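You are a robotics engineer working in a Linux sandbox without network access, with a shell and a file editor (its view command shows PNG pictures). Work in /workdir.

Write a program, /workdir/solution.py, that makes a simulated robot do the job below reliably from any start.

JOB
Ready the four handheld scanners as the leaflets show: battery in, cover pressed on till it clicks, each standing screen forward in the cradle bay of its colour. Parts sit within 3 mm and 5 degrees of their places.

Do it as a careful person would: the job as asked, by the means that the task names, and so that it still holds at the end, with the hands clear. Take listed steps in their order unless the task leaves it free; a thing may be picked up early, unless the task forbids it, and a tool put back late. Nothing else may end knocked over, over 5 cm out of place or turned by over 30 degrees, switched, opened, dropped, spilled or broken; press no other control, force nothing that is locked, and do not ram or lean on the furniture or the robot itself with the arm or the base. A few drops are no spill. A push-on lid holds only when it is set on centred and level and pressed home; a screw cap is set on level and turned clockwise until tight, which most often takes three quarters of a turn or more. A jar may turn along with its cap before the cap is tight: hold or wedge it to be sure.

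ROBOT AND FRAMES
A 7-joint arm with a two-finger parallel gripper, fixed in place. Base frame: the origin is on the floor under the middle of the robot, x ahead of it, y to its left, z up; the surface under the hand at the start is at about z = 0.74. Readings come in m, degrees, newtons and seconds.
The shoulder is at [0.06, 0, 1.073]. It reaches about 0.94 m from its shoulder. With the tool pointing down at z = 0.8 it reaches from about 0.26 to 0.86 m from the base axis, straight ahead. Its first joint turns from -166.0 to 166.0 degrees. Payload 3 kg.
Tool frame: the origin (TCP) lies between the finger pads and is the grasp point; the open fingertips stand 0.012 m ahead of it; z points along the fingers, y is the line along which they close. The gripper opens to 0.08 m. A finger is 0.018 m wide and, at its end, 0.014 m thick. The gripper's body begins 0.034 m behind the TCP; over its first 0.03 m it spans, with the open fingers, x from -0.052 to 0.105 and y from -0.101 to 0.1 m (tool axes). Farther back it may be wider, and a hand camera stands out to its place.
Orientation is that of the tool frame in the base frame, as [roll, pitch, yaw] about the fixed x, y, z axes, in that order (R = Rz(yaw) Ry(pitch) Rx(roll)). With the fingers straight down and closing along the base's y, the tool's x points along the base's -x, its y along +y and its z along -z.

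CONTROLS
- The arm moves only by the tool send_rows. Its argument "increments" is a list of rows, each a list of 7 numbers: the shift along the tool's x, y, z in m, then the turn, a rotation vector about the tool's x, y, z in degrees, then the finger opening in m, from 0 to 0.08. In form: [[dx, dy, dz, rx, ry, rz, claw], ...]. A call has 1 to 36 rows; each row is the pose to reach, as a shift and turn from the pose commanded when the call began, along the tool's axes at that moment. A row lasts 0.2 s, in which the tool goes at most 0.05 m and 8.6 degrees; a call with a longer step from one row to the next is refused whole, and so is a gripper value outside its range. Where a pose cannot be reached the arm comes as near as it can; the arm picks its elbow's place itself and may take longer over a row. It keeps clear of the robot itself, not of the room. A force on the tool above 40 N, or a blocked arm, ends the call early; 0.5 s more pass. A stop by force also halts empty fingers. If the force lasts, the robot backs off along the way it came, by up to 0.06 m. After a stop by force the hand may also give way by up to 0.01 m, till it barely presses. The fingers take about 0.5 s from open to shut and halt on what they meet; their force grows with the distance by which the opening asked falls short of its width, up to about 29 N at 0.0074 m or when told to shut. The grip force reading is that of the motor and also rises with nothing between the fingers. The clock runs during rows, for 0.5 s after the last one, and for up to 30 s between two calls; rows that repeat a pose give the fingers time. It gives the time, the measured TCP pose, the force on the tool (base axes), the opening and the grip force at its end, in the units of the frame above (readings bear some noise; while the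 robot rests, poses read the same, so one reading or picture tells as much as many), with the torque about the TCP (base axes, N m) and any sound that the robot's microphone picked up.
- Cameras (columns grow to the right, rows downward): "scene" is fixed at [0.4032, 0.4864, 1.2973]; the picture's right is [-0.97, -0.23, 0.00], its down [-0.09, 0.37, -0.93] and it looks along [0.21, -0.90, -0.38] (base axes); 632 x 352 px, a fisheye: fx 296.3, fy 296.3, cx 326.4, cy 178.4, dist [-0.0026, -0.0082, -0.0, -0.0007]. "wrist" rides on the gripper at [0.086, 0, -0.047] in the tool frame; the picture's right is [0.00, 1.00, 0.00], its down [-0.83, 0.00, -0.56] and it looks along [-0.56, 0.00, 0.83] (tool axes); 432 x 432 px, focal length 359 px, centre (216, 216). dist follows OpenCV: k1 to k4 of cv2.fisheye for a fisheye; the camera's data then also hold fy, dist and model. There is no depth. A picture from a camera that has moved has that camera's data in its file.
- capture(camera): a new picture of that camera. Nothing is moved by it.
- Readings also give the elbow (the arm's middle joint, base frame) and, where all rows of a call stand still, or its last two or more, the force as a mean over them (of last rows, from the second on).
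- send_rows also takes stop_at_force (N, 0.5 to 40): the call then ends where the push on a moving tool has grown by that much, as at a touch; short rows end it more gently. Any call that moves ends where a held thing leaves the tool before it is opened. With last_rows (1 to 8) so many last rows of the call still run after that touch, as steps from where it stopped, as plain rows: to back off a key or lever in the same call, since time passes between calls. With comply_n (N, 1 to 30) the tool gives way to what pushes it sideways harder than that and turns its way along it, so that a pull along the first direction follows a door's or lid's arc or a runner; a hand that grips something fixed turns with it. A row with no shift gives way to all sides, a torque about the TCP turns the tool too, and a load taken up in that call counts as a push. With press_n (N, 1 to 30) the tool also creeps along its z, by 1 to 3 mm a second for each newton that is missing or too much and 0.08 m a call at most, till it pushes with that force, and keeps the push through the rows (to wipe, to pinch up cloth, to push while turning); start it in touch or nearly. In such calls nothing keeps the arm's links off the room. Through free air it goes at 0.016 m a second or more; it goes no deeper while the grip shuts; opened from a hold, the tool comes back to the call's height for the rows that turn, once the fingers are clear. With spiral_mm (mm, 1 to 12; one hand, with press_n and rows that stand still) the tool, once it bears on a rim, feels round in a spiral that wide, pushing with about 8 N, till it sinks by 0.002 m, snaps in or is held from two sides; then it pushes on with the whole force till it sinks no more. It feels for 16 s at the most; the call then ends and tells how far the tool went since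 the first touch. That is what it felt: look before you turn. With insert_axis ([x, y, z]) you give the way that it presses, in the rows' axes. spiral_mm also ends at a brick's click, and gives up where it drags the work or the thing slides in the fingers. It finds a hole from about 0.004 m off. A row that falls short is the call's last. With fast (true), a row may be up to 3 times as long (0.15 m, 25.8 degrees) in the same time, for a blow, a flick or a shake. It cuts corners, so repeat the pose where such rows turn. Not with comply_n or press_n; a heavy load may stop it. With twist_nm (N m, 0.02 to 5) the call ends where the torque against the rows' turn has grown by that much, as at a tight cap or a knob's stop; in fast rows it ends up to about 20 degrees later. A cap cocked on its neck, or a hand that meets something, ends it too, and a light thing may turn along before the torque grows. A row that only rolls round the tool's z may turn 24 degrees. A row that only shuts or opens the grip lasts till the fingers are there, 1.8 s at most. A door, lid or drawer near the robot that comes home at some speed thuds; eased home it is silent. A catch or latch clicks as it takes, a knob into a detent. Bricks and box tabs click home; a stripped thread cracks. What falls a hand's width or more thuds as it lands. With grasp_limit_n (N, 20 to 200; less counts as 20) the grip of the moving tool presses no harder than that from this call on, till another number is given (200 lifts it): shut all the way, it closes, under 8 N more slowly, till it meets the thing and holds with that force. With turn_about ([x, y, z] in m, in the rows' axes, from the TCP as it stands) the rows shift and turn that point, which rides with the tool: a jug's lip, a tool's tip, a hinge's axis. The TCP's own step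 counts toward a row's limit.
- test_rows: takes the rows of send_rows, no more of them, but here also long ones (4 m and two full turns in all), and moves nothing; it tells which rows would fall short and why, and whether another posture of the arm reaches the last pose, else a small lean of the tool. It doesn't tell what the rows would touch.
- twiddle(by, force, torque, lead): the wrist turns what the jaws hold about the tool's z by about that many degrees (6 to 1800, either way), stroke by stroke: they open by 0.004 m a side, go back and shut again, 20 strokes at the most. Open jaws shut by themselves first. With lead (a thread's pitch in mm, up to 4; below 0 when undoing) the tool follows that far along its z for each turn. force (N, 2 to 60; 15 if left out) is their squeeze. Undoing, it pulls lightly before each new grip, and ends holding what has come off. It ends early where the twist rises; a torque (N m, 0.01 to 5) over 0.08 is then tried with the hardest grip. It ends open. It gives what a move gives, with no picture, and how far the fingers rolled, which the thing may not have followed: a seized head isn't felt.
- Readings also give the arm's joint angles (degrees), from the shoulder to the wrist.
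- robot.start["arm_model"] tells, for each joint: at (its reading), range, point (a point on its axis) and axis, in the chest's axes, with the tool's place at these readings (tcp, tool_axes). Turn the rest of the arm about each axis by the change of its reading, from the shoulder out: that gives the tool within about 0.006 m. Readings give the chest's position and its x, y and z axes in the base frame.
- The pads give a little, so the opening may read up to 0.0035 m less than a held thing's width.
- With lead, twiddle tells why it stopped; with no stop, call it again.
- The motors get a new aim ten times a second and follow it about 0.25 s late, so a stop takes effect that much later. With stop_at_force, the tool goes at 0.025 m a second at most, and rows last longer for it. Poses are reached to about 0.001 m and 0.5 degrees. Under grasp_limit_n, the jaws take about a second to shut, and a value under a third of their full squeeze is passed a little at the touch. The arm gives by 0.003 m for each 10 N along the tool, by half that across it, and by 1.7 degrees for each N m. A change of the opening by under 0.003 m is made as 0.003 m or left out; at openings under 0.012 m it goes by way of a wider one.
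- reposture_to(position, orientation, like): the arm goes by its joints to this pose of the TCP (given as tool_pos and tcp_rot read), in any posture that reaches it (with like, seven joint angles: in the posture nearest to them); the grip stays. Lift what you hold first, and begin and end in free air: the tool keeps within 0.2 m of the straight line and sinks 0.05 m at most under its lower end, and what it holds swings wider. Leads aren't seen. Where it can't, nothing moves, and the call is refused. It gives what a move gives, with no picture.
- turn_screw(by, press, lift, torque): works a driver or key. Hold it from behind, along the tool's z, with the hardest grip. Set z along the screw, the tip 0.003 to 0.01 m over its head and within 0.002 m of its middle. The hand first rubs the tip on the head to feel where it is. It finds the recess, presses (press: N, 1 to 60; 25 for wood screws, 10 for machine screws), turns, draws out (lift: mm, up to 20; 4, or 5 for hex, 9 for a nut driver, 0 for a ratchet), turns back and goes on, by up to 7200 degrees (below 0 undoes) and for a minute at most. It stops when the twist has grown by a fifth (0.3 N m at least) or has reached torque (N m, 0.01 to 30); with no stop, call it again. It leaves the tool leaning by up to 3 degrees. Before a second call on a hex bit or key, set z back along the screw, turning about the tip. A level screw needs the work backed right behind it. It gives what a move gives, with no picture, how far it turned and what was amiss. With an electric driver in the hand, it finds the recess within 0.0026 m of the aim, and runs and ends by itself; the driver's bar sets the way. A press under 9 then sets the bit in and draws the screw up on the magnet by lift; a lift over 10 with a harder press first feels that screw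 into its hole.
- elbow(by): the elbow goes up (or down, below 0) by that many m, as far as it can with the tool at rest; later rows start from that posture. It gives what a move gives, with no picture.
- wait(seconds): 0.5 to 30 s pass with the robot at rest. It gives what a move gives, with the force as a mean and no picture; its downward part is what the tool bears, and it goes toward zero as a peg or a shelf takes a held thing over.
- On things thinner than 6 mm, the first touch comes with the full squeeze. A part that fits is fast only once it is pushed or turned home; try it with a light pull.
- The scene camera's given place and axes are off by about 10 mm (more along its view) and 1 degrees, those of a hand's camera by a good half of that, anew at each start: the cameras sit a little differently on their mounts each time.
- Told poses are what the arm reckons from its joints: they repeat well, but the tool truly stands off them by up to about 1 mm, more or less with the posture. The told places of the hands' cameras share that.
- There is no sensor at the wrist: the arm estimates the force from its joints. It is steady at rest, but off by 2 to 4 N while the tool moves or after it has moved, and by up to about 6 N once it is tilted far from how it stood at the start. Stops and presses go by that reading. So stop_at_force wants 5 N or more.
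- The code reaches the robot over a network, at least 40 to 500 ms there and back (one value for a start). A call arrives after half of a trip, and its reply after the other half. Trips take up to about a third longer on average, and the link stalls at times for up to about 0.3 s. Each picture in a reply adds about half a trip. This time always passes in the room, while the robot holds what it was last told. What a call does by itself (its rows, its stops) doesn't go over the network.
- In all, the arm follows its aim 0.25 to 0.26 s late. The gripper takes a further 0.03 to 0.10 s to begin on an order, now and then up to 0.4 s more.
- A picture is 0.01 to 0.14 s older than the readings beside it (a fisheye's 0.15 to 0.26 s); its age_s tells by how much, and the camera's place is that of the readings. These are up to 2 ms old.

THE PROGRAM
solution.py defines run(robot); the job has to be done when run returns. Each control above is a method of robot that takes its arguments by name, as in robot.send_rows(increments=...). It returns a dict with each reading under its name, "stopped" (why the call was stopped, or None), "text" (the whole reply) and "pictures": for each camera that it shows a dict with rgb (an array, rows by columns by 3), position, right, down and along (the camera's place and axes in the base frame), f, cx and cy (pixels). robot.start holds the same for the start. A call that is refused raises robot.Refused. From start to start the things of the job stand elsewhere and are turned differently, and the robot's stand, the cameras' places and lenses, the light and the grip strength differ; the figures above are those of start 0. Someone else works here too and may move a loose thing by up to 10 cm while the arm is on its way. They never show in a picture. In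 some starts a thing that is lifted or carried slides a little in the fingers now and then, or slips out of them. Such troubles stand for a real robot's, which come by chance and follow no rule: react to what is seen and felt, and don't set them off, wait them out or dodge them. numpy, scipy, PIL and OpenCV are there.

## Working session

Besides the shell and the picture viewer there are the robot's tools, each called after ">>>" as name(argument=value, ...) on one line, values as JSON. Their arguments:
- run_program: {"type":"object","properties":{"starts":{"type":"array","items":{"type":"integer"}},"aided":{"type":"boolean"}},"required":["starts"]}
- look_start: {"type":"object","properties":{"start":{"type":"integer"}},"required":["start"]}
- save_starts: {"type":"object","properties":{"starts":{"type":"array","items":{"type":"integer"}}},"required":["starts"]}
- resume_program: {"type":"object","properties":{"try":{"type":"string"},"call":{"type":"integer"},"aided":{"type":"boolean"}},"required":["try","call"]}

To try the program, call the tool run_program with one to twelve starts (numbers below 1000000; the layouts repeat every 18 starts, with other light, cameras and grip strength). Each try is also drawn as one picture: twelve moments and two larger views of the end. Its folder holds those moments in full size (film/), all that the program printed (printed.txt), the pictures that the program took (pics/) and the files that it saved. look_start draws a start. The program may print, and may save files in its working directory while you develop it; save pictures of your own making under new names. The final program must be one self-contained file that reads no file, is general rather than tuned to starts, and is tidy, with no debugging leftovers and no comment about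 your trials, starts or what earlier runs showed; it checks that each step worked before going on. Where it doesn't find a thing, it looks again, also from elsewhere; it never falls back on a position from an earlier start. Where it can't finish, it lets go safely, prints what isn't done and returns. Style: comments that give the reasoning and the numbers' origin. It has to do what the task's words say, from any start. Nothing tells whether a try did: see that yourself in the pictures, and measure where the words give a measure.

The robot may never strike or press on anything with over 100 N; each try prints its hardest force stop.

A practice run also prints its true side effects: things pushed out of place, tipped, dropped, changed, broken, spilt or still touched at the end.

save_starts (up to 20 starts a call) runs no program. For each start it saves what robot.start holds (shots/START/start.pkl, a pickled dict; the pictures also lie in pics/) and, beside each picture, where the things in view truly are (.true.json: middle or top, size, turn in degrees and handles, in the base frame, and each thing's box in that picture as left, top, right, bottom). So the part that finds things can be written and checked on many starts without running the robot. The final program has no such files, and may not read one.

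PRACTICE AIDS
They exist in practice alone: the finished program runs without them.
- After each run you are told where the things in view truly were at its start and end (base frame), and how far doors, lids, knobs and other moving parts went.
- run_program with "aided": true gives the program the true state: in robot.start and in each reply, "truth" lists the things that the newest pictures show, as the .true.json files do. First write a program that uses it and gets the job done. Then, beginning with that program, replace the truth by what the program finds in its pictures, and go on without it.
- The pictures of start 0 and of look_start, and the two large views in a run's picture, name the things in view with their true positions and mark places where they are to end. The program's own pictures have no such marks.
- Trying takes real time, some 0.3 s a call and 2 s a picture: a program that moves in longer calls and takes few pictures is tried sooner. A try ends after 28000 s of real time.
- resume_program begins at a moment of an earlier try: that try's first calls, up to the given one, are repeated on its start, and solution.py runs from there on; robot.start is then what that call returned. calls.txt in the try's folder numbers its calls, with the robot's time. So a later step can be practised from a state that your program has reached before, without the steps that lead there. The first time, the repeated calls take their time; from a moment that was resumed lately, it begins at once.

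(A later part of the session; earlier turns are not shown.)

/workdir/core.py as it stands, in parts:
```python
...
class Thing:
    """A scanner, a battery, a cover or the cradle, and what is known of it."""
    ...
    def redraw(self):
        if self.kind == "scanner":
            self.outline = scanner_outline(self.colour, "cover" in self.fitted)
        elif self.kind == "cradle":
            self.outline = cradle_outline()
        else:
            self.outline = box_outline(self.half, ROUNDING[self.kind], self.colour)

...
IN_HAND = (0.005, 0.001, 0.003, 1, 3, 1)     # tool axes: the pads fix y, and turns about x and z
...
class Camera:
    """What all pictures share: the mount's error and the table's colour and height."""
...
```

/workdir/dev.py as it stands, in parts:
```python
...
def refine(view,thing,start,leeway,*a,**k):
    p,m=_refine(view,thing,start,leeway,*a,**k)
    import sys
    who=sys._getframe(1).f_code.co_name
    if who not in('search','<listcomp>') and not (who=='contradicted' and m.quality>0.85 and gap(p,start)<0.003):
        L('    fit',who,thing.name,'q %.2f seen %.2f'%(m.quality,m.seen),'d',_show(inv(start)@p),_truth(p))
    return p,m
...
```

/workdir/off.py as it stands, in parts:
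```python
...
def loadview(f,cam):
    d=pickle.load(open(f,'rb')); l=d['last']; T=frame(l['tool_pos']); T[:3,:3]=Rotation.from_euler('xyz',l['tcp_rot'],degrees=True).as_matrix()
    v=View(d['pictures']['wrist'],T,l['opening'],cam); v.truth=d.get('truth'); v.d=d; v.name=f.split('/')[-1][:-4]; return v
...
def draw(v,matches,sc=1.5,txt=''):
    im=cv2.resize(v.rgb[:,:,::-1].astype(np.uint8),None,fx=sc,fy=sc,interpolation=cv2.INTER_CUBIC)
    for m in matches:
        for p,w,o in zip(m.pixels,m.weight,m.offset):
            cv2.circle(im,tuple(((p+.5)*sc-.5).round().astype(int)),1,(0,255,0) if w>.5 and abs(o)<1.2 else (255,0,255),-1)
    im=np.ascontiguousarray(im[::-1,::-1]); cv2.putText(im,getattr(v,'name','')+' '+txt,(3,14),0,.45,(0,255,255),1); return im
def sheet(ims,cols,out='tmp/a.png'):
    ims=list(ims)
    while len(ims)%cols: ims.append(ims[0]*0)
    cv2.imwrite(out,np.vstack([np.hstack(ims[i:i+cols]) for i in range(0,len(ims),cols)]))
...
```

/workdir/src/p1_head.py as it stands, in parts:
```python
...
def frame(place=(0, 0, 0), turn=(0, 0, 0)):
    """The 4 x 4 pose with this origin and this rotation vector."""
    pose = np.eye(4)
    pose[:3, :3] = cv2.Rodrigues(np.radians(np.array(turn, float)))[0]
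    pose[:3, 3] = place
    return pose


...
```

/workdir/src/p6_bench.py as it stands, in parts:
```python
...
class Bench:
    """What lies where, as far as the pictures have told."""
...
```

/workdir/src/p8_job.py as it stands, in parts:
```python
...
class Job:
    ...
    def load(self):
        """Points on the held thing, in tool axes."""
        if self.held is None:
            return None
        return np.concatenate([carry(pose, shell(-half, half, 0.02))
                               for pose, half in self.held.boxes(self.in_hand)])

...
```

View /workdir/runs/011_start0/film.png

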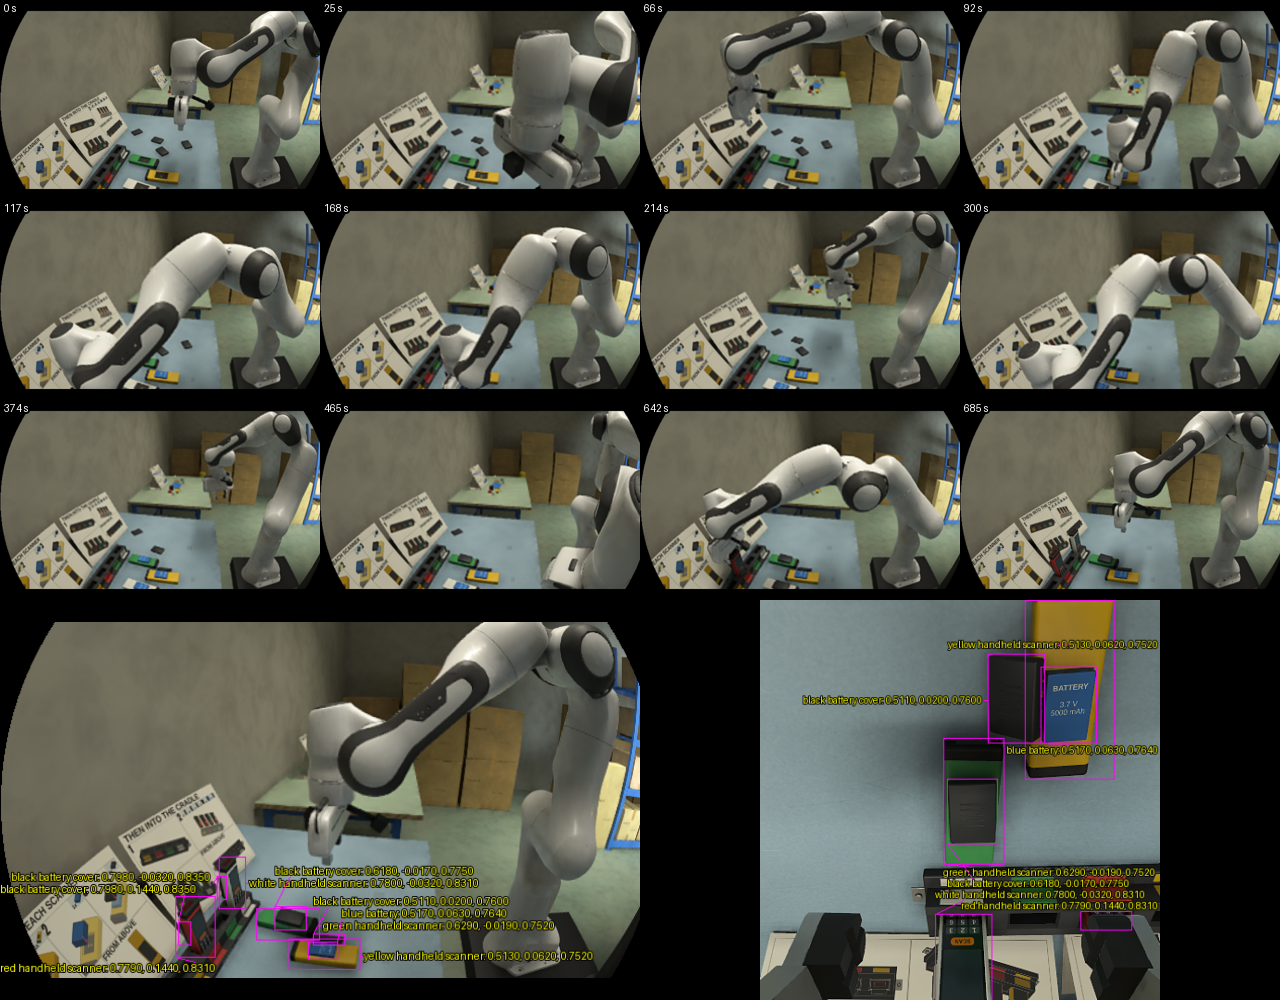

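```bash
cd /workdir; wc runs/011_start0/log.txt; grep -v '^   c' runs/011_start0/log.txt | cut -c1-220 | head -230
```

```text
  723 12540 66702 runs/011_start0/log.txt
GET_BEARINGS cpu 0
  LOOK v001 c2
  LOOK v002 c4
  LOOK v003 c6
  LOOK v004 c9
  LOOK v005 c12
  LOOK v006 c15
  LOOK v007 c18
  LOOK v008 c21
  LOOK v009 c24
CALIBRATE cpu 4
  LOOK v010 c28
  LOOK v011 c30
  LOOK v012 c32
  LOOK v013 c35
  LOOK v014 c37
  LOOK v015 c39
  -> calibrate (([-4.9, -1.7, -3.4], [-0.4, 0.0, -0.3]), (0.7411972385896788))
  LOOK v016 c42
  -> get_bearings ([], ([781.1, 99.9, 741.2], [0.0, 0.0, -0.2]), {'yellow': 0.132, 'red': 0.044, 'green': -0.044, 'white': -0.132})
SEEK cpu 9
  -> seek []
FIT yellow scanner battery cpu 9
FETCH battery cpu 9
REACH_FOR battery cpu 9
  LOOK v017 c45
  -> lower [0.6, 0.7, -0.2] [0.44, -0.0]
  -> reach_for ([0.536, 39.925, 0.763, 19.835, 0.0], (0.052), (0.038))
LINE_UP yellow scanner battery cpu 9
  LOOK v018 c51
MEASURE_HOLD cpu 9
    fit measure_hold battery q 0.87 seen 0.64 d ([-1.1, 0.6, 0.1], [-0.2, -0.1, -0.3]) ('T', 'blue batt', [0.6, 0.9, 0.9], 92.0, 0)
  -> measure_hold (True, ([1.1, 0.6, 12.9], [179.8, 0.1, -179.7]), ([-1.1, 0.6, 0.1], [-0.2, -0.1, -0.3]))
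    fit measure_scanner yellow scanner q 0.87 seen 0.51 d ([-0.7, -0.3, 0.2], [0.0, 0.0, 0.0]) ('T', 'yellow ha', [0.6, 0.8, 1.4], -88.0, 0)
  LOOK v019 c53
MEASURE_HOLD cpu 9
    fit measure_hold battery q 0.87 seen 0.64 d ([-0.3, 0.1, -0.2], [-0.1, -0.0, -0.2]) ('T', 'blue batt', [0.2, -0.0, 1.1], 92.0, 1)
  -> measure_hold (True, ([1.4, 0.7, 13.1], [179.6, 0.1, -179.5]), ([-1.4, 0.7, -0.1], [-0.4, -0.1, -0.5]))
    fit measure_scanner yellow scanner q 0.87 seen 0.49 d ([0.2, 0.1, -0.1], [0.0, 0.0, -0.0]) ('T', 'yellow ha', [0.7, 0.9, 1.3], -88.0, 0)
  -> lower [-0.1, 0.3, 1.7] [-0.2, -0.11]
CHECK_SEAT yellow scanner battery cpu 9
  LOOK v020 c57
    fit measure_scanner yellow scanner q 0.98 seen 0.77 d ([-0.2, -0.1, 0.1], [0.0, 0.0, 0.0]) ('T', 'yellow ha', [0.5, 0.8, 1.4], -88.0, 0)
    fit check_seat battery q 0.89 seen 0.80 d ([0.6, 0.1, -0.0], [-0.4, -0.1, -0.1]) ('T', 'blue batt', [0.7, 0.1, 1.9], 92.0, 0)
FIT red scanner battery cpu 9
FETCH battery cpu 9
REACH_FOR battery cpu 9
  LOOK v021 c60
  -> lower [-0.0, -0.2, 0.1] [-0.03, -0.0]
  -> reach_for ([0.65, 37.591, 0.763, 47.142, 0.0], (0.052), (0.038))
LINE_UP red scanner battery cpu 10
  LOOK v022 c66
MEASURE_HOLD cpu 10
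    fit measure_hold battery q 1.00 seen 0.62 d ([0.3, -0.6, -0.1], [-0.1, -0.1, 0.0]) ('T', 'blue batt', [0.9, -0.1, 1.1], 151.0, 0)
  -> measure_hold (True, ([-0.3, -0.6, 13.1], [179.9, 0.1, 180.0]), ([0.3, -0.6, -0.1], [-0.1, -0.1, 0.0]))
    fit measure_scanner red scanner q 0.84 seen 0.58 d ([-0.0, -0.4, 0.5], [0.0, 0.0, 0.0]) ('T', 'red handh', [0.5, 0.2, 1.7], 150.0, 0)
  LOOK v023 c68
MEASURE_HOLD cpu 10
    fit measure_hold battery q 1.00 seen 0.62 d ([-0.0, -0.1, -0.3], [-0.1, 0.1, -0.0]) ('T', 'blue batt', [1.4, 0.1, 1.0], 151.0, 0)
  -> measure_hold (True, ([-0.2, -0.7, 13.3], [179.9, 0.1, 180.0]), ([0.2, -0.7, -0.3], [-0.1, -0.1, 0.0]))
    fit measure_scanner red scanner q 0.89 seen 0.55 d ([-0.0, -0.1, -0.3], [0.0, 0.0, -0.0]) ('T', 'red handh', [0.5, 0.3, 1.5], 150.0, 0)
  -> lower [0.5, -0.0, 1.7] [-0.15, -0.04]
CHECK_SEAT red scanner battery cpu 10
  LOOK v024 c72
    fit measure_scanner red scanner q 0.87 seen 0.93 d ([-0.0, 0.1, -0.1], [0.0, 0.0, -0.0]) ('T', 'red handh', [1.6, 0.3, 1.3], 150.0, 0)
    fit check_seat battery q 0.89 seen 0.80 d ([-0.0, 0.1, 0.4], [-0.4, -0.2, -0.1]) ('T', 'blue batt', [0.9, 0.1, 2.2], 150.0, 0)
FIT green scanner battery cpu 10
FETCH battery cpu 10
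REACH_FOR battery cpu 10
  LOOK v025 c74
  -> lower [-0.2, 0.4, -1.2] [-0.13, -0.1]
  -> reach_for ([0.662, 47.347, 0.763, 36.783, 0.0], (0.052), (0.038))
LINE_UP green scanner battery cpu 10
  LOOK v026 c81
MEASURE_HOLD cpu 10
    fit measure_hold battery q 0.90 seen 0.64 d ([-0.6, 0.4, -0.6], [-0.0, -0.1, -0.5]) ('T', 'blue batt', [0.6, 0.7, 1.7], -94.0, 0)
  -> measure_hold (True, ([0.6, 0.4, 13.6], [180.0, 0.1, -179.5]), ([-0.6, 0.4, -0.6], [-0.0, -0.1, -0.5]))
    fit measure_scanner green scanner q 0.87 seen 0.56 d ([-1.3, 0.3, 0.6], [0.0, 0.0, 0.0]) ('T', 'green han', [1.0, 0.4, 1.8], 87.0, 0)
  LOOK v027 c83
MEASURE_HOLD cpu 10
    fit measure_hold battery q 0.86 seen 0.62 d ([-0.1, -0.3, -0.3], [-0.0, 0.3, -0.2]) ('T', 'blue batt', [0.7, 0.3, 1.0], -93.0, 0)
  -> measure_hold (True, ([0.6, 0.1, 13.9], [179.9, -0.2, -179.3]), ([-0.6, 0.1, -0.9], [-0.1, 0.2, -0.7]))
    fit measure_scanner green scanner q 0.82 seen 0.55 d ([0.2, 0.2, -0.4], [0.0, 0.0, -0.0]) ('T', 'green han', [0.8, 0.2, 1.5], 87.0, 0)
  -> lower [-0.0, 0.3, 1.3] [0.16, -0.0]
CHECK_SEAT green scanner battery cpu 10
  LOOK v028 c90
    fit measure_scanner green scanner q 0.86 seen 0.93 d ([-0.4, -0.5, 0.2], [0.0, 0.0, 0.4]) ('T', 'green han', [0.3, 0.7, 1.6], 87.0, 0)
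    fit check_seat battery q 0.99 seen 0.80 d ([0.2, 0.0, -0.0], [0.0, 0.5, 0.1]) ('T', 'blue batt', [0.4, -0.1, 2.1], -93.0, 0)
FIT white scanner battery cpu 10
FETCH battery cpu 10
REACH_FOR battery cpu 10
  LOOK v029 c93
  -> lower [-0.4, -0.3, 0.1] [0.11, 0.2]
  -> reach_for ([0.754, 36.663, 0.763, -34.574, 0.0], (0.052), (0.038))
LINE_UP white scanner battery cpu 10
  LOOK v030 c100
MEASURE_HOLD cpu 10
    fit measure_hold battery q 0.87 seen 0.60 d ([-0.3, 0.4, -0.0], [0.1, 0.1, -0.3]) ('T', 'blue batt', [1.0, 0.4, 0.9], 84.0, 0)
  -> measure_hold (True, ([0.3, 0.4, 13.0], [-179.9, -0.1, -179.7]), ([-0.3, 0.4, -0.0], [0.1, 0.1, -0.3]))
    fit measure_scanner white scanner q 0.91 seen 0.58 d ([0.8, 0.9, 0.6], [0.0, 0.0, -0.4]) ('T', 'white han', [0.2, 0.9, 1.8], 84.0, 0)
  LOOK v031 c102
MEASURE_HOLD cpu 10
    fit measure_hold battery q 0.86 seen 0.60 d ([0.5, -0.1, -0.3], [0.1, -0.3, 0.2]) ('T', 'blue batt', [0.4, 0.2, 1.2], 84.0, 0)
  -> measure_hold (True, ([-0.2, 0.3, 13.3], [-179.8, 0.2, -180.0]), ([0.2, 0.3, -0.3], [0.2, -0.2, -0.0]))
    fit measure_scanner white scanner q 0.92 seen 0.55 d ([-0.0, 0.1, -0.3], [0.0, 0.0, 0.0]) ('T', 'white han', [0.2, 0.9, 1.5], 84.0, 0)
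  -> lower [0.1, 0.0, 1.5] [-0.02, -0.11]
CHECK_SEAT white scanner battery cpu 10
  LOOK v032 c109
    fit measure_scanner white scanner q 0.92 seen 0.93 d ([-0.0, -0.1, 0.2], [0.0, 0.0, -0.0]) ('T', 'white han', [0.2, -0.1, 1.7], 84.0, 0)
    fit check_seat battery q 0.93 seen 0.80 d ([-0.4, 0.0, -0.7], [-0.1, -0.1, -0.1]) ('T', 'blue batt', [1.0, 0.3, 1.5], 84.0, 0)
FIT yellow scanner cover cpu 10
FETCH cover cpu 10
REACH_FOR cover cpu 10
  LOOK v033 c112
  -> lower [-0.3, -0.1, -0.4] [0.07, 0.3]
  -> reach_for ([0.425, -29.657, 0.756, -32.711, 0.0], (0.06), (0.046))
LINE_UP yellow scanner cover cpu 10
  LOOK v034 c119
MEASURE_HOLD cpu 10
    fit measure_hold cover q 0.66 seen 0.50 d ([-0.9, -0.1, 0.5], [-0.3, -0.3, -0.0]) ('T', 'black bat', [0.4, 0.6, 1.6], 92.0, 0)
  -> measure_hold (True, ([-12.1, 0.3, 6.7], [-179.5, 4.3, 0.0]), ([-12.1, -0.3, 1.3], [0.5, -4.3, -0.0]))
!! SETBACK the cover has slid in the fingers
RECOVER cpu 10
SET_DOWN cpu 10
!! SETBACK there is no room to set the cover down
RECOVER cpu 12
SET_DOWN cpu 12
!! SETBACK there is no room to set the cover down
RECOVER cpu 13
SET_DOWN cpu 13
!! SETBACK there is no room to set the cover down
RECOVER cpu 14
SET_DOWN cpu 14
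!! SETBACK there is no room to set the cover down
FIT red scanner cover cpu 16
FETCH cover cpu 16
REACH_FOR cover cpu 16
!! SETBACK the cover slipped out of the fingers
RECOVER cpu 16
SEEK cpu 16
  LOOK v035 c128
  LOOK v036 c131
  LOOK v037 c134
  LOOK v038 c136
  LOOK v039 c139
  LOOK v040 c142
  LOOK v041 c145
  LOOK v042 c148
    fit contradicted yellow scanner q 0.71 seen 1.00 d ([0.3, -0.6, -0.1], [0.0, 0.0, -0.1]) ('T', 'yellow ha', [0.8, 0.3, 1.3], -88.0, 0)
    fit contradicted green scanner q 1.00 seen 0.86 d ([2.0, 0.1, 3.0], [0.0, 0.0, 0.0]) ('T', 'green han', [-1.8, 0.5, 4.2], 87.0, 0)
  LOOK v043 c151
  LOOK v044 c154
  LOOK v045 c157
  LOOK v046 c159
  LOOK v047 c161
  LOOK v048 c163
  LOOK v049 c166
    fit contradicted yellow scanner q 0.69 seen 1.00 d ([0.4, 0.5, -0.7], [0.0, 0.0, 0.4]) ('T', 'yellow ha', [1.2, 0.8, 0.5], -88.0, 0)
    fit contradicted yellow scanner q 0.69 seen 1.00 d ([0.2, 0.5, 0.6], [0.0, 0.0, 0.1]) ('T', 'yellow ha', [0.9, 0.8, 1.8], -88.0, 0)
  LOOK v050 c169
  LOOK v051 c172
  LOOK v052 c174
  LOOK v053 c176
  LOOK v054 c179
  LOOK v055 c182
  LOOK v056 c185
  -> seek ['yellow scanner', 'cover']
FIT red scanner cover cpu 21
FETCH cover cpu 21
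REACH_FOR cover cpu 21
  LOOK v057 c189
  -> lower [-0.2, 0.1, 0.5] [-0.07, 0.2]
  -> reach_for ([0.513, -14.035, 0.756, -28.096, 0.0], (0.06), (0.046))
LINE_UP red scanner cover cpu 21
  LOOK v058 c195
MEASURE_HOLD cpu 21
    fit measure_hold cover q 1.00 seen 0.54 d ([-0.6, 0.5, -0.7], [0.6, -0.1, 0.2]) ('T', 'black bat', [0.7, 0.5, 1.3], -30.0, 0)
  -> measure_hold (True, ([-0.6, -0.5, 8.7], [-179.4, 0.1, -0.2]), ([-0.6, 0.5, -0.7], [0.6, -0.1, 0.2]))
    fit measure_scanner red scanner q 0.88 seen 0.58 d ([-0.7, -0.5, 0.3], [0.0, 0.0, 0.1]) ('T', 'red handh', [1.4, 0.5, 1.5], 150.0, 0)
  LOOK v059 c197
MEASURE_HOLD cpu 21
    fit measure_hold cover q 0.93 seen 0.52 d ([0.1, 0.2, 0.1], [-0.2, 0.2, -0.1]) ('T', 'black bat', [0.8, 0.1, 1.0], -29.0, 0)
  -> measure_hold (True, ([-0.5, -0.6, 8.7], [-179.7, -0.1, -0.1]), ([-0.5, 0.6, -0.7], [0.3, 0.1, 0.1]))
    fit measure_scanner red scanner q 0.93 seen 0.52 d ([0.3, 0.2, 0.2], [0.0, 0.0, -0.1]) ('T', 'red handh', [1.5, 0.1, 1.7], 150.0, 0)
  -> lower [0.3, 0.1, 2.7] [0.4, 0.14]
CHECK_SEAT red scanner cover cpu 21
  LOOK v060 c205
    fit measure_scanner red scanner q 0.89 seen 0.75 d ([-1.3, -4.9, -0.6], [0.0, 0.0, 0.2]) ('T', 'red handh', [0.8, -0.4, 1.1], 151.0, 0)
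    fit check_seat cover q 0.97 seen 1.00 d ([0.3, -0.1, 0.3], [-0.4, -0.3, 0.6]) ('T', 'black bat', [0.8, 0.2, 1.9], -29.0, 0)
FIT green scanner cover cpu 21
FETCH cover cpu 21
REACH_FOR cover cpu 21
  LOOK v061 c208
  -> lower [0.1, -0.4, -0.2] [0.05, 0.3]
  -> reach_for ([0.592, -21.847, 0.756, 7.391, 0.0], (0.06), (0.046))
LINE_UP green scanner cover cpu 22
  LOOK v062 c214
MEASURE_HOLD cpu 22
    fit measure_hold cover q 0.72 seen 0.54 d ([0.6, -0.3, 0.2], [-0.1, -0.1, -0.1]) ('T', 'black bat', [-0.3, 0.5, 1.5], -92.0, 0)
  -> measure_hold (True, ([0.6, 0.3, 7.8], [179.9, 0.1, 0.1]), ([0.6, -0.3, 0.2], [-0.1, -0.1, -0.1]))
    fit measure_scanner green scanner q 0.83 seen 0.60 d ([0.6, 0.1, 0.5], [0.0, 0.0, -0.0]) ('T', 'green han', [0.0, 0.9, 1.7], 87.0, 0)
  LOOK v063 c216
MEASURE_HOLD cpu 22
    fit measure_hold cover q 0.69 seen 0.52 d ([-0.2, 0.0, -0.2], [0.1, 0.3, 0.2]) ('T', 'black bat', [0.1, -0.2, 1.1], -92.0, 0)
  -> measure_hold (True, ([3.3, 0.2, 6.6], [179.8, -4.0, 0.2]), ([3.3, -0.2, 1.4], [-0.2, 4.0, -0.2]))
    fit measure_scanner green scanner q 0.84 seen 0.50 d ([-0.1, 0.3, -0.2], [0.0, 0.0, -0.1]) ('T', 'green han', [0.1, 0.6, 1.5], 87.0, 0)
  LOOK v064 c218
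MEASURE_HOLD cpu 22
    fit measure_hold cover q 0.68 seen 0.48 d ([1.4, 0.0, 0.0], [0.1, 0.1, 0.1]) ('T', 'black bat', [-4.2, 0.3, 3.0], -93.0, 4)
  -> measure_hold (True, ([0.3, 0.1, 6.1], [-180.0, -4.8, 0.2]), ([0.3, -0.1, 1.9], [0.0, 4.8, -0.2]))
    fit measure_scanner green scanner q 0.81 seen 0.52 d ([-0.3, -0.1, 0.1], [0.0, 0.0, 0.1]) ('T', 'green han', [0.4, 0.7, 1.5], 87.0, 0)
  LOOK v065 c220
MEASURE_HOLD cpu 22
    fit measure_hold cover q 0.77 seen 0.52 d ([0.1, -0.3, -1.8], [0.2, -4.2, 0.2]) ('T', 'black bat', [0.1, 0.7, 1.3], -92.0, 5)
  -> measure_hold (True, ([0.3, 0.3, 7.8], [-179.7, -0.6, -0.1]), ([0.3, -0.3, 0.2], [0.3, 0.6, 0.1]))
    fit measure_scanner green scanner q 0.81 seen 0.50 d ([0.1, 0.1, -0.1], [0.0, 0.0, -0.0]) ('T', 'green han', [0.4, 0.6, 1.4], 87.0, 0)
  LOOK v066 c222
MEASURE_HOLD cpu 22
    fit measure_hold cover q 0.67 seen 0.50 d ([-0.2, -0.0, 0.3], [0.3, 0.2, 0.0]) ('T', 'black bat', [0.7, 0.7, 1.1], -93.0, 1)
  -> measure_hold (False, ([0.3, 0.3, 7.8], [-179.7, -0.6, -0.1]), ([0.3, -0.3, 0.2], [0.3, 0.6, 0.1]))
!! SETBACK the cover cannot be made out in the fingers
RECOVER cpu 22
SET_DOWN cpu 22
  LOOK v067 c225
MEASURE_HOLD cpu 22
    fit measure_hold cover q 1.00 seen 0.54 d ([0.0, -0.1, 0.0], [-0.3, -0.7, 0.0]) ('T', 'black bat', [0.1, 0.2, 1.6], -104.0, 1)
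  -> measure_hold (True, ([0.3, 0.5, 7.8], [-180.0, 0.1, -0.1]), ([0.3, -0.5, 0.2], [0.0, -0.1, 0.1]))
  -> lower [0.6, 0.4, 2.1] [-0.23, -0.11]
SEEK cpu 22
  LOOK v068 c231
```

```bash
cd /workdir; cat off.py; grep -v '^   c' runs/011_start0/log.txt | cut -c1-200 | sed -n '230,420p' | grep -v LOOK
```

```text
import pickle,glob,time,sys,numpy as np,cv2
exec(''.join(open(f).read() for f in sorted(glob.glob('/workdir/src/p[0-9]*.py'))))
def loadview(f,cam):
    d=pickle.load(open(f,'rb')); l=d['last']; T=frame(l['tool_pos']); T[:3,:3]=Rotation.from_euler('xyz',l['tcp_rot'],degrees=True).as_matrix()
    v=View(d['pictures']['wrist'],T,l['opening'],cam); v.truth=d.get('truth'); v.d=d; v.name=f.split('/')[-1][:-4]; return v
def cam0():
    c=Camera(); c.error=frame(np.array([-4.75,-1.47,-3.39])/1000,np.degrees(np.array([-6.8,.5,-7.9])/1000)); c.table=0.7412; c.doubt=0.001
    c.white=table_colour(loadview('runs/004_start0/s0.pkl',c).rgb)[0]; return c
def draw(v,matches,sc=1.5,txt=''):
    im=cv2.resize(v.rgb[:,:,::-1].astype(np.uint8),None,fx=sc,fy=sc,interpolation=cv2.INTER_CUBIC)
    for m in matches:
        for p,w,o in zip(m.pixels,m.weight,m.offset):
            cv2.circle(im,tuple(((p+.5)*sc-.5).round().astype(int)),1,(0,255,0) if w>.5 and abs(o)<1.2 else (255,0,255),-1)
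    im=np.ascontiguousarray(im[::-1,::-1]); cv2.putText(im,getattr(v,'name','')+' '+txt,(3,14),0,.45,(0,255,255),1); return im
def sheet(ims,cols,out='tmp/a.png'):
    ims=list(ims)
    while len(ims)%cols: ims.append(ims[0]*0)
    cv2.imwrite(out,np.vstack([np.hstack(ims[i:i+cols]) for i in range(0,len(ims),cols)]))
def show(T): return np.round(T[:3,3]*1000,1).tolist(),np.round(Rotation.from_matrix(T[:3,:3]).as_euler('xyz',degrees=True),1).tolist()
    fit contradicted yellow scanner q 0.71 seen 1.00 d ([0.2, -0.4, 0.0], [0.0, 0.0, -0.1]) ('T', 'yellow ha', [1.2, 0.5, 1.2], -88.0, 0)
    fit contradicted green scanner q 1.00 seen 0.86 d ([0.8, 0.4, 3.1], [0.0, 0.0, -0.1]) ('T', 'green han', [-1.6, 0.7, 4.3], 87.0, 0)
    fit contradicted yellow scanner q 0.69 seen 1.00 d ([0.1, 0.4, 0.6], [0.0, 0.0, -0.0]) ('T', 'yellow ha', [1.2, 0.8, 1.8], -88.0, 0)
    fit contradicted yellow scanner q 0.68 seen 1.00 d ([-0.1, 0.3, -0.4], [0.0, 0.0, 0.2]) ('T', 'yellow ha', [1.0, 0.8, 0.8], -88.0, 0)
  -> seek ['yellow scanner', 'cover']
FIT green scanner cover cpu 28
FETCH cover cpu 28
REACH_FOR cover cpu 28
  -> lower [0.8, -0.8, -0.3] [0.13, -0.0]
  -> reach_for ([0.54, -13.926, 0.756, -0.401, 0.0], (0.06), (0.046))
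LINE_UP green scanner cover cpu 29
MEASURE_HOLD cpu 29
    fit measure_hold cover q 0.72 seen 0.50 d ([-0.4, -0.4, 0.7], [-0.2, 0.0, -0.1]) ('T', 'black bat', [0.1, -0.1, 1.2], -92.0, 0)
  -> measure_hold (True, ([-0.4, 0.4, 7.3], [179.8, -0.0, 0.1]), ([-0.4, -0.4, 0.7], [-0.2, 0.0, -0.1]))
    fit measure_scanner green scanner q 0.82 seen 0.60 d ([0.2, 0.1, 0.5], [0.0, 0.0, -0.0]) ('T', 'green han', [0.2, 0.9, 1.7], 87.0, 0)
MEASURE_HOLD cpu 29
    fit measure_hold cover q 0.65 seen 0.50 d ([-0.4, 0.4, -0.1], [0.0, 0.3, 0.1]) ('T', 'black bat', [0.6, -0.4, 1.0], -92.0, 0)
  -> measure_hold (True, ([3.2, -0.0, 5.4], [179.7, -6.1, 0.1]), ([3.2, 0.0, 2.6], [-0.3, 6.1, -0.1]))
!! SETBACK the cover has slid in the fingers
RECOVER cpu 29
SET_DOWN cpu 29
!! SETBACK there is no room to set the cover down
RECOVER cpu 31
SET_DOWN cpu 31
!! SETBACK there is no room to set the cover down
RECOVER cpu 33
SET_DOWN cpu 33
!! SETBACK there is no room to set the cover down
FIT white scanner cover cpu 34
FETCH cover cpu 34
SHIFT cover cpu 34
REACH_FOR cover cpu 34
!! SETBACK the cover slipped out of the fingers
RECOVER cpu 35
SEEK cpu 35
    fit contradicted green scanner q 0.80 seen 0.94 d ([-0.0, -0.1, -0.7], [0.0, 0.0, 0.1]) ('T', 'green han', [0.3, 1.0, 1.1], 87.0, 0)
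    fit contradicted yellow scanner q 0.81 seen 0.85 d ([-0.3, -0.6, -0.9], [0.0, 0.0, -0.1]) ('T', 'yellow ha', [0.9, 0.3, 0.3], -88.0, 0)
    fit contradicted yellow scanner q 0.69 seen 1.00 d ([0.2, 0.6, 0.4], [0.0, 0.0, -0.0]) ('T', 'yellow ha', [1.1, 0.9, 1.6], -88.0, 0)
    fit contradicted yellow scanner q 0.69 seen 1.00 d ([0.3, 0.2, -0.4], [0.0, 0.0, 0.5]) ('T', 'yellow ha', [1.2, 0.5, 0.8], -88.0, 0)
    fit contradicted green scanner q 0.82 seen 1.00 d ([-1.7, -0.4, 0.1], [0.0, 0.0, -0.0]) ('T', 'green han', [0.4, 0.9, 1.3], 87.0, 0)
    fit contradicted green scanner q 0.69 seen 1.00 d ([-0.0, -0.4, 0.7], [0.0, 0.0, 0.2]) ('T', 'green han', [0.5, 1.3, 1.9], 87.0, 0)
  -> seek ['green scanner', 'cover', 'cover']
FIT white scanner cover cpu 43
FETCH cover cpu 43
SHIFT cover cpu 43
REACH_FOR cover cpu 43
  -> lower [0.8, 0.4, 0.2] [-0.09, 0.2]
  -> reach_for ([0.755, -21.375, 0.756, -16.631, 0.0], (0.08), (0.066))
SET_DOWN cpu 43
MEASURE_HOLD cpu 43
    fit measure_hold cover q 1.00 seen 0.45 d ([0.4, 0.5, 0.1], [0.3, 0.2, -0.0]) ('T', 'black bat', [-0.4, 0.5, 1.0], -22.0, 1)
  -> measure_hold (True, ([-5.0, 0.4, 7.9], [-179.7, -0.2, 90.0]), ([0.4, 0.5, 0.1], [0.3, 0.2, -0.0]))
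  -> lower [0.4, 0.4, 1.9] [0.29, 0.06]
REACH_FOR cover cpu 44
  -> lower [0.3, 0.3, 0.3] [0.05, -0.2]
  -> reach_for ([0.541, -21.96, 0.756, 90.309, 0.0], (0.06), (0.046))
LINE_UP white scanner cover cpu 44
MEASURE_HOLD cpu 44
    fit measure_hold cover q 0.86 seen 0.54 d ([-0.5, 0.3, -0.2], [0.2, 0.0, -0.1]) ('T', 'black bat', [0.2, 0.1, 1.1], -97.0, 0)
  -> measure_hold (True, ([0.5, 0.3, 8.2], [-179.8, -0.0, -179.9]), ([-0.5, 0.3, -0.2], [0.2, 0.0, -0.1]))
    fit measure_scanner white scanner q 0.92 seen 0.60 d ([0.2, 0.6, 0.5], [0.0, 0.0, -0.0]) ('T', 'white han', [-0.1, -0.1, 1.7], 84.0, 0)
MEASURE_HOLD cpu 44
    fit measure_hold cover q 0.82 seen 0.52 d ([0.3, -0.0, 0.1], [0.4, -0.2, 0.1]) ('T', 'black bat', [0.6, 0.7, 1.2], -96.0, 0)
  -> measure_hold (True, ([0.2, 0.3, 8.1], [-179.4, 0.2, -179.9]), ([-0.2, 0.3, -0.1], [0.6, -0.2, -0.1]))
    fit measure_scanner white scanner q 0.98 seen 0.52 d ([-0.0, -0.0, -0.0], [0.0, 0.0, 0.1]) ('T', 'white han', [-0.0, -0.1, 1.7], 84.0, 0)
  -> lower [0.3, -0.4, 2.8] [-0.21, -0.02]
CHECK_SEAT white scanner cover cpu 44
    fit measure_scanner white scanner q 0.95 seen 0.75 d ([-2.2, 1.7, -0.1], [0.0, 0.0, 0.5]) ('T', 'white han', [1.0, 1.0, 1.6], 84.0, 0)
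    fit check_seat cover q 1.00 seen 1.00 d ([0.3, 0.0, -0.0], [-0.2, -0.1, -0.2]) ('T', 'black bat', [1.0, 0.3, 2.1], -96.0, 0)
SHIFT red scanner cpu 44
REACH_FOR red scanner cpu 44
  -> lower [0.1, 0.1, -0.4] [0.16, 0.3]
  -> reach_for ([0.706, 27.2, 0.764, 33.333, 0.0], (0.0694), (0.0554))
SET_DOWN cpu 44
MEASURE_HOLD cpu 45
    fit measure_hold red scanner q 0.64 seen 0.68 d ([0.1, 1.2, -0.4], [-0.2, -0.8, -0.1]) ('T', 'red handh', [0.8, 0.1, 0.7], 169.0, 0)
  -> measure_hold (True, ([0.1, -1.2, 10.9], [179.8, 0.8, 0.1]), ([0.1, 1.2, -0.4], [-0.2, -0.8, -0.1]))
  -> lower [0.4, 0.6, 1.5] [0.08, -0.23]
DOCK red scanner cpu 45
RAISE_UP red scanner cpu 45
REACH_FOR red scanner cpu 45
  -> lower [0.2, -0.1, -0.1] [-0.19, -0.1]
  -> reach_for ([0.505, 29.849, 0.755, 49.138, 0.0], (0.0694), (0.0554))
MEASURE_HOLD cpu 45
    fit measure_hold red scanner q 0.76 seen 0.90 d ([1.8, 0.6, 7.1], [-0.1, 4.6, 0.1]) ('T', 'red handh', [1.5, 1.1, 0.7], 169.0, 53)
  -> measure_hold (True, ([2.4, -0.6, 57.2], [179.1, 85.4, -0.8]), ([54.4, 0.6, -55.7], [-0.9, -85.4, 0.8]))
MEASURE_HOLD cpu 45
    fit measure_hold red scanner q 0.98 seen 0.90 d ([0.6, -1.1, -0.8], [0.1, 0.1, 0.1]) ('T', 'red handh', [0.5, 0.1, 1.3], 90.0, 90)
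  -> measure_hold (True, ([3.2, 0.5, 56.6], [177.9, 85.3, -2.1]), ([55.2, -0.5, -55.1], [-2.1, -85.3, 2.1]))
    fit dock cradle q 0.99 seen 0.84 d ([-0.2, 0.3, 0.0], [0.0, 0.0, 0.0]) ('T', 'red handh', [0.9, -43.8, -130.8], 90.0, 90)
  -> lower [0.3, 0.4, 3.2] [-0.04, -0.43]
CHECK_BERTH red scanner cpu 45
    fit check_berth red scanner q 0.96 seen 0.83 d ([1.6, -0.5, -1.0], [-0.0, 0.2, 0.1]) ('T', 'red handh', [1.1, 0.7, 2.6], 90.0, 90)
DOCK white scanner cpu 45
RAISE_UP white scanner cpu 45
REACH_FOR white scanner cpu 45
  -> lower [-1.1, -0.0, 1.1] [-0.38, 0.2]
  -> reach_for ([0.5, 17.956, 0.755, -23.679, 0.0], (0.0694), (0.0554))
MEASURE_HOLD cpu 45
    fit measure_hold white scanner q 0.40 seen 0.89 d ([1.2, -0.5, 7.9], [-0.3, 4.7, 0.1]) ('T', 'white han', [1.1, 0.6, 1.2], 84.0, 53)
  -> measure_hold (True, ([1.6, 0.5, 57.3], [178.3, 85.2, -1.5]), ([53.6, -0.5, -55.8], [-1.7, -85.2, 1.5]))
MEASURE_HOLD cpu 46
    fit measure_hold white scanner q 0.89 seen 0.90 d ([0.8, 0.2, -0.4], [0.0, -0.0, -0.1]) ('T', 'white han', [1.1, 0.8, 1.3], 90.0, 90)
  -> measure_hold (True, ([2.1, 0.3, 56.5], [180.0, 85.3, 0.1]), ([54.1, -0.3, -55.0], [-0.0, -85.3, -0.1]))
    fit dock cradle q 1.00 seen 0.64 d ([0.3, -0.0, 0.0], [0.0, 0.0, 0.0]) ('T', 'red handh', [2.2, -43.8, -89.8], 90.0, 90)
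  -> lower [-0.0, 0.2, 3.6] [-0.11, -0.26]
CHECK_BERTH white scanner cpu 46
    fit check_berth white scanner q 0.91 seen 0.83 d ([1.4, -0.2, -0.8], [0.0, 0.2, 0.1]) ('T', 'white han', [0.1, 0.4, 2.4], 90.0, 90)
END cpu 46
```

```bash
cd /workdir; grep -n -A14 'LOOK v059' runs/011_start0/log.txt | cut -c1-260; grep -n -B2 -A6 'FIT red scanner cover' runs/011_start0/log.txt | cut -c1-260 | head -30
```

```text
318:  LOOK v059 c197
319-MEASURE_HOLD cpu 21
320-    fit measure_hold cover q 0.93 seen 0.52 d ([0.1, 0.2, 0.1], [-0.2, 0.2, -0.1]) ('T', 'black bat', [0.8, 0.1, 1.0], -29.0, 0)
321-  -> measure_hold (True, ([-0.5, -0.6, 8.7], [-179.7, -0.1, -0.1]), ([-0.5, 0.6, -0.7], [0.3, 0.1, 0.1]))
322-    fit measure_scanner red scanner q 0.93 seen 0.52 d ([0.3, 0.2, 0.2], [0.0, 0.0, -0.1]) ('T', 'red handh', [1.5, 0.1, 1.7], 150.0, 0)
323-   c198 send 2  t 301.7 [689.1, 316.2, 797.7] F [-0.8, 0.4, -1.5] o 0.0455 29.2 q [8, 51, 23, 87, -25, 47, -20] 
324-   c199 send 2  t 302.7 [688.2, 314.9, 797.9] F [-0.4, 0.5, -0.6] o 0.0455 29.1 q [8, 51, 23, 87, -25, 47, -20] 
325-   c200 send 2  t 303.8 [689.4, 316.2, 797.9] F [-0.3, 0.2, -0.7] o 0.0455 29.1 q [8, 51, 23, 87, -25, 48, -20] 
326-   c201 send 8 {'stop_at_force': 7} t 306.1 [689.1, 315.9, 781.6] F [-1.0, -0.2, 0.1] o 0.0455 29.3 q [8, 53, 23, 87, -26, 46, -20] ["stopped in row 8: the force on the tool changed by as much as was asked; the commanded pose now lies on the row's line, as
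327-  -> lower [0.3, 0.1, 2.7] [0.4, 0.14]
328-   c202 send 7 {'press_n': 16} t 308.1 [690.2, 316.3, 780.4] F [-4.0, -2.0, 16.0] o 0.0455 28.7 q [8, 53, 23, 86, -26, 46, -20] ['mean force: [-4.01, -2.02, 14.97]', 'heard: snap']
329-   c203 send 2  t 310.0 [689.7, 316.3, 776.3] F [-1.5, 1.5, 9.7] o 0.0576 0.0 q [8, 54, 23, 86, -26, 46, -20] 
330-   c204 send 4  t 311.4 [689.1, 315.9, 851.5] F [-1.0, 1.0, -0.5] o 0.0576 0.0 q [6, 46, 25, 89, -23, 51, -21] 
331-CHECK_SEAT red scanner cover cpu 21
332-  LOOK v060 c205
222-SET_DOWN cpu 14
223-!! SETBACK there is no room to set the cover down
224:FIT red scanner cover cpu 16
225-FETCH cover cpu 16
226-REACH_FOR cover cpu 16
227-   c124 send 10  t 201.1 [558.1, -124.7, 836.0] F [-1.8, 2.5, -0.5] o 0.0799 0.1 q [2, 19, -15, 134, 11, 28, 20] ['mean force: [-1.63, 2.15, -0.33]']
228-!! SETBACK the cover slipped out of the fingers
229-RECOVER cpu 16
230-   c125 send 2  t 202.2 [558.1, -124.9, 840.4] F [-2.1, 2.2, -0.4] o 0.0799 0.1 q [2, 18, -15, 134, 10, 28, 20] 
--
295-  LOOK v056 c185
296-  -> seek ['yellow scanner', 'cover']
297:FIT red scanner cover cpu 21
298-FETCH cover cpu 21
299-REACH_FOR cover cpu 21
300-   c186 elbo 0 {'by': 0.3} t 279.9 [313.3, 487.2, 961.9] F [-0.8, 2.0, 1.6] o 0.0799 0.1 q [21, 14, 43, 121, -11, 54, 7] ['out of reach, approached as far as the arm can: row 1']
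301-   c187 send 24  t 285.4 [557.0, -125.2, 837.5] F [0.3, 1.0, 0.5] o 0.0799 0.1 q [-17, 18, 3, 135, -2, 27, 30] ['mean force: [-0.28, 0.76, 0.39]']
302-   c188 send 1  t 286.2 [557.9, -124.4, 835.3] F [-0.5, 2.2, 1.2] o 0.0799 0.1 q [-18, 18, 3, 135, -2, 27, 29] 
303-  LOOK v057 c189
```

```bash
cd /workdir; cat >> off.py <<'EOF'
def loadstate(f):
    """view with the camera and things as the program had them"""
    d=pickle.load(open(f,'rb')); st=d['state']; c=Camera(); vars(c).update(st['camera'])
    v=loadview(f,c); b=Bench(); b.camera=c; b.scanners=[]; b.parts=[]
    for kind,col,pose,fitted,lost,docked in st['things']:
        t=Thing(kind,col if kind=='scanner' else None,pose); t.fitted=list(fitted); t.lost=lost; t.docked=docked; t.redraw()
        if kind=='cradle': b.cradle=t
        elif kind=='scanner': b.scanners.append(t)
        else: b.parts.append(t)
    v.in_hand=st['in_hand']; v.heldname=st['held']
    return v,b
EOF
cat > t6.py <<'EOF'
from off import *
ims=[]
for n in (34,62,63,66,59,19):
    v,b=loadstate('runs/011_start0/v%03d.pkl'%n); t=Thing(v.heldname)
    ih=frame((0,0,0.008 if t.kind=='cover' else .013),(180,0,0))
    p,m=refine(v,t,v.tool@ih,IN_HAND,(),v.tool[:3,:3])
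    im=draw(v,[m],3,'q%.2f'%m.quality); h=im.shape[0]
    ims.append(im[330:930,348:948].copy())
sheet(ims,3)
EOF
python3 t6.py
```

```text
(no output)
```

View /workdir/tmp/a.png

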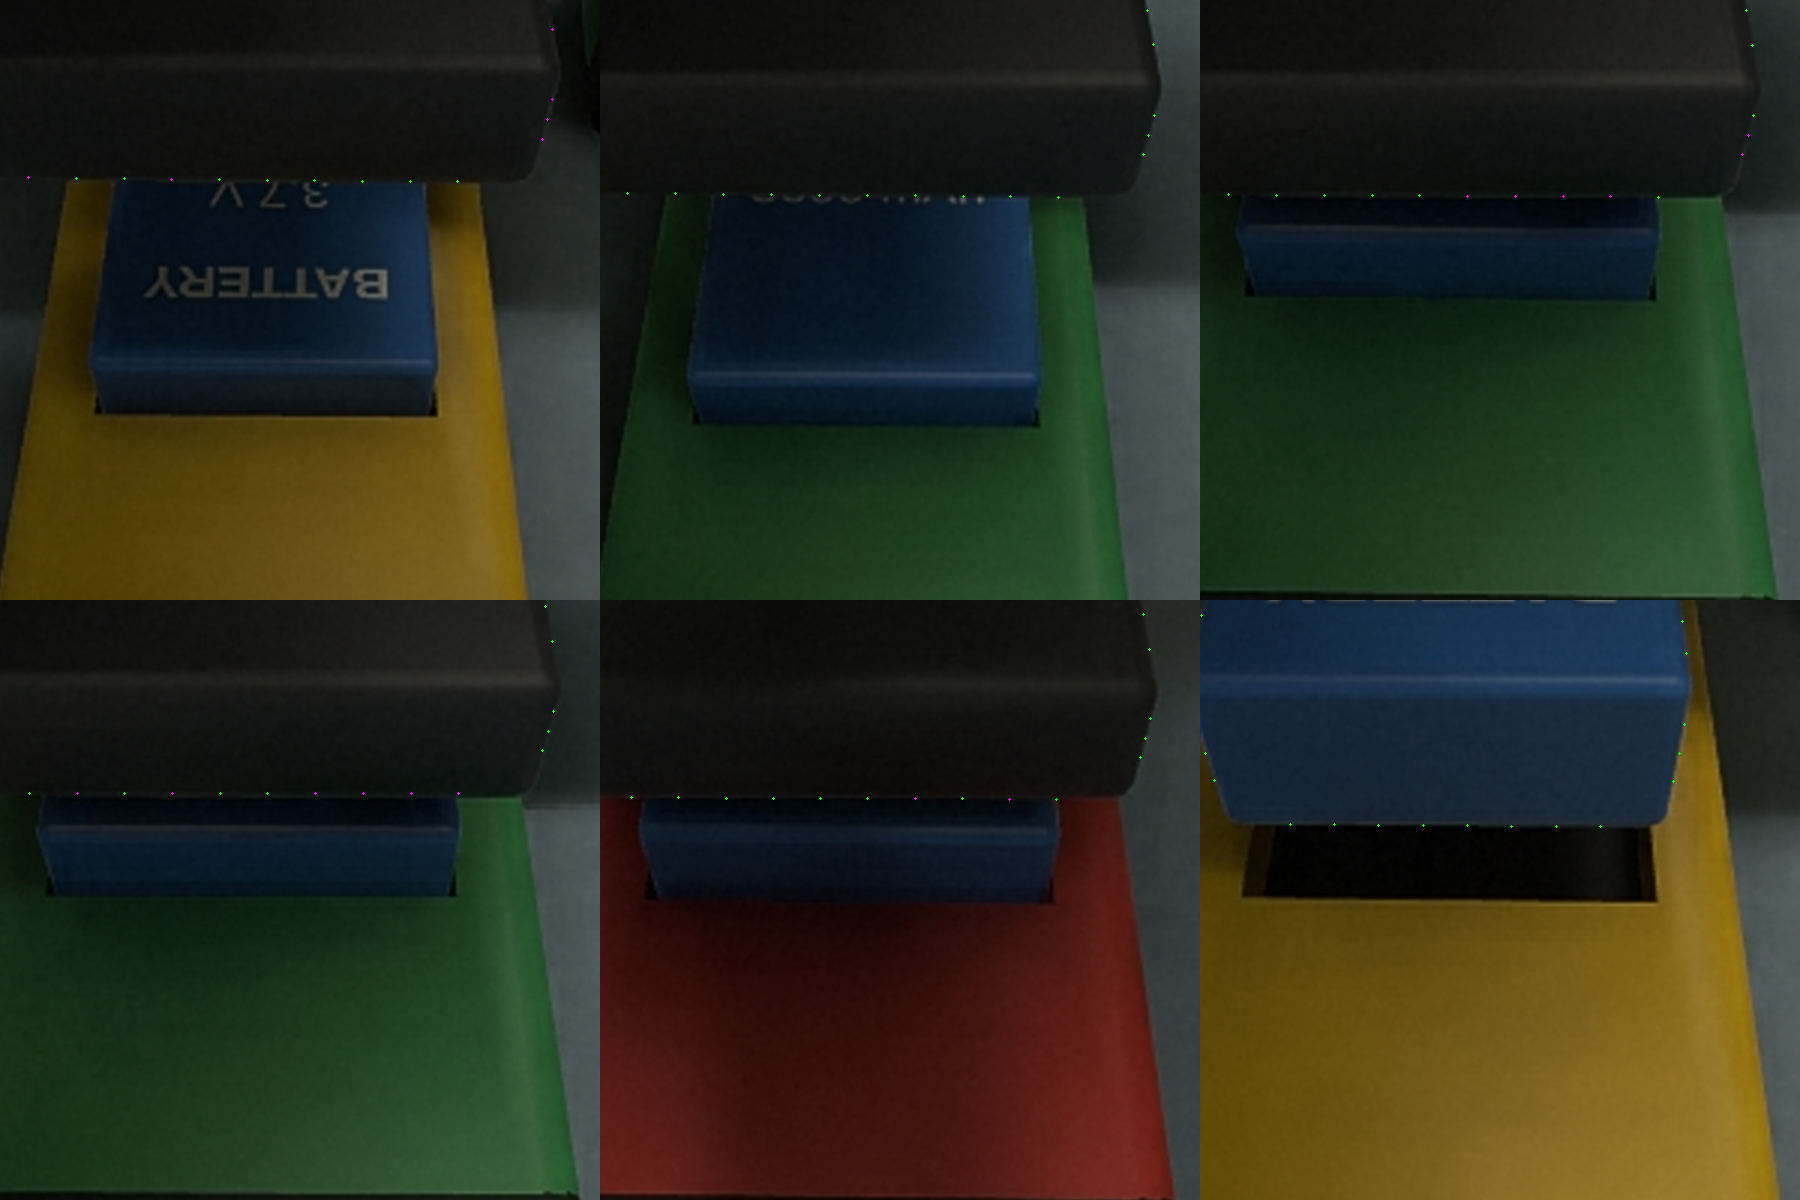

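```bash
cd /workdir; cat > t6.py <<'EOF'
from off import *
ims=[]
for n in (34,62,63,66,59,19):
    v,b=loadstate('runs/011_start0/v%03d.pkl'%n); t=Thing(v.heldname)
    ih=frame((0,0,0.008 if t.kind=='cover' else .013),(180,0,0))
    p,m=refine(v,t,v.tool@ih,IN_HAND,(),v.tool[:3,:3])
    v.rgb=255*(v.rgb/255)**.6
    im=draw(v,[m],1.2,'q%.2f'%m.quality); h=im.shape[0]
    ims.append(im)
sheet(ims,3)
EOF
python3 t6.py
```

```text
(no output)
```

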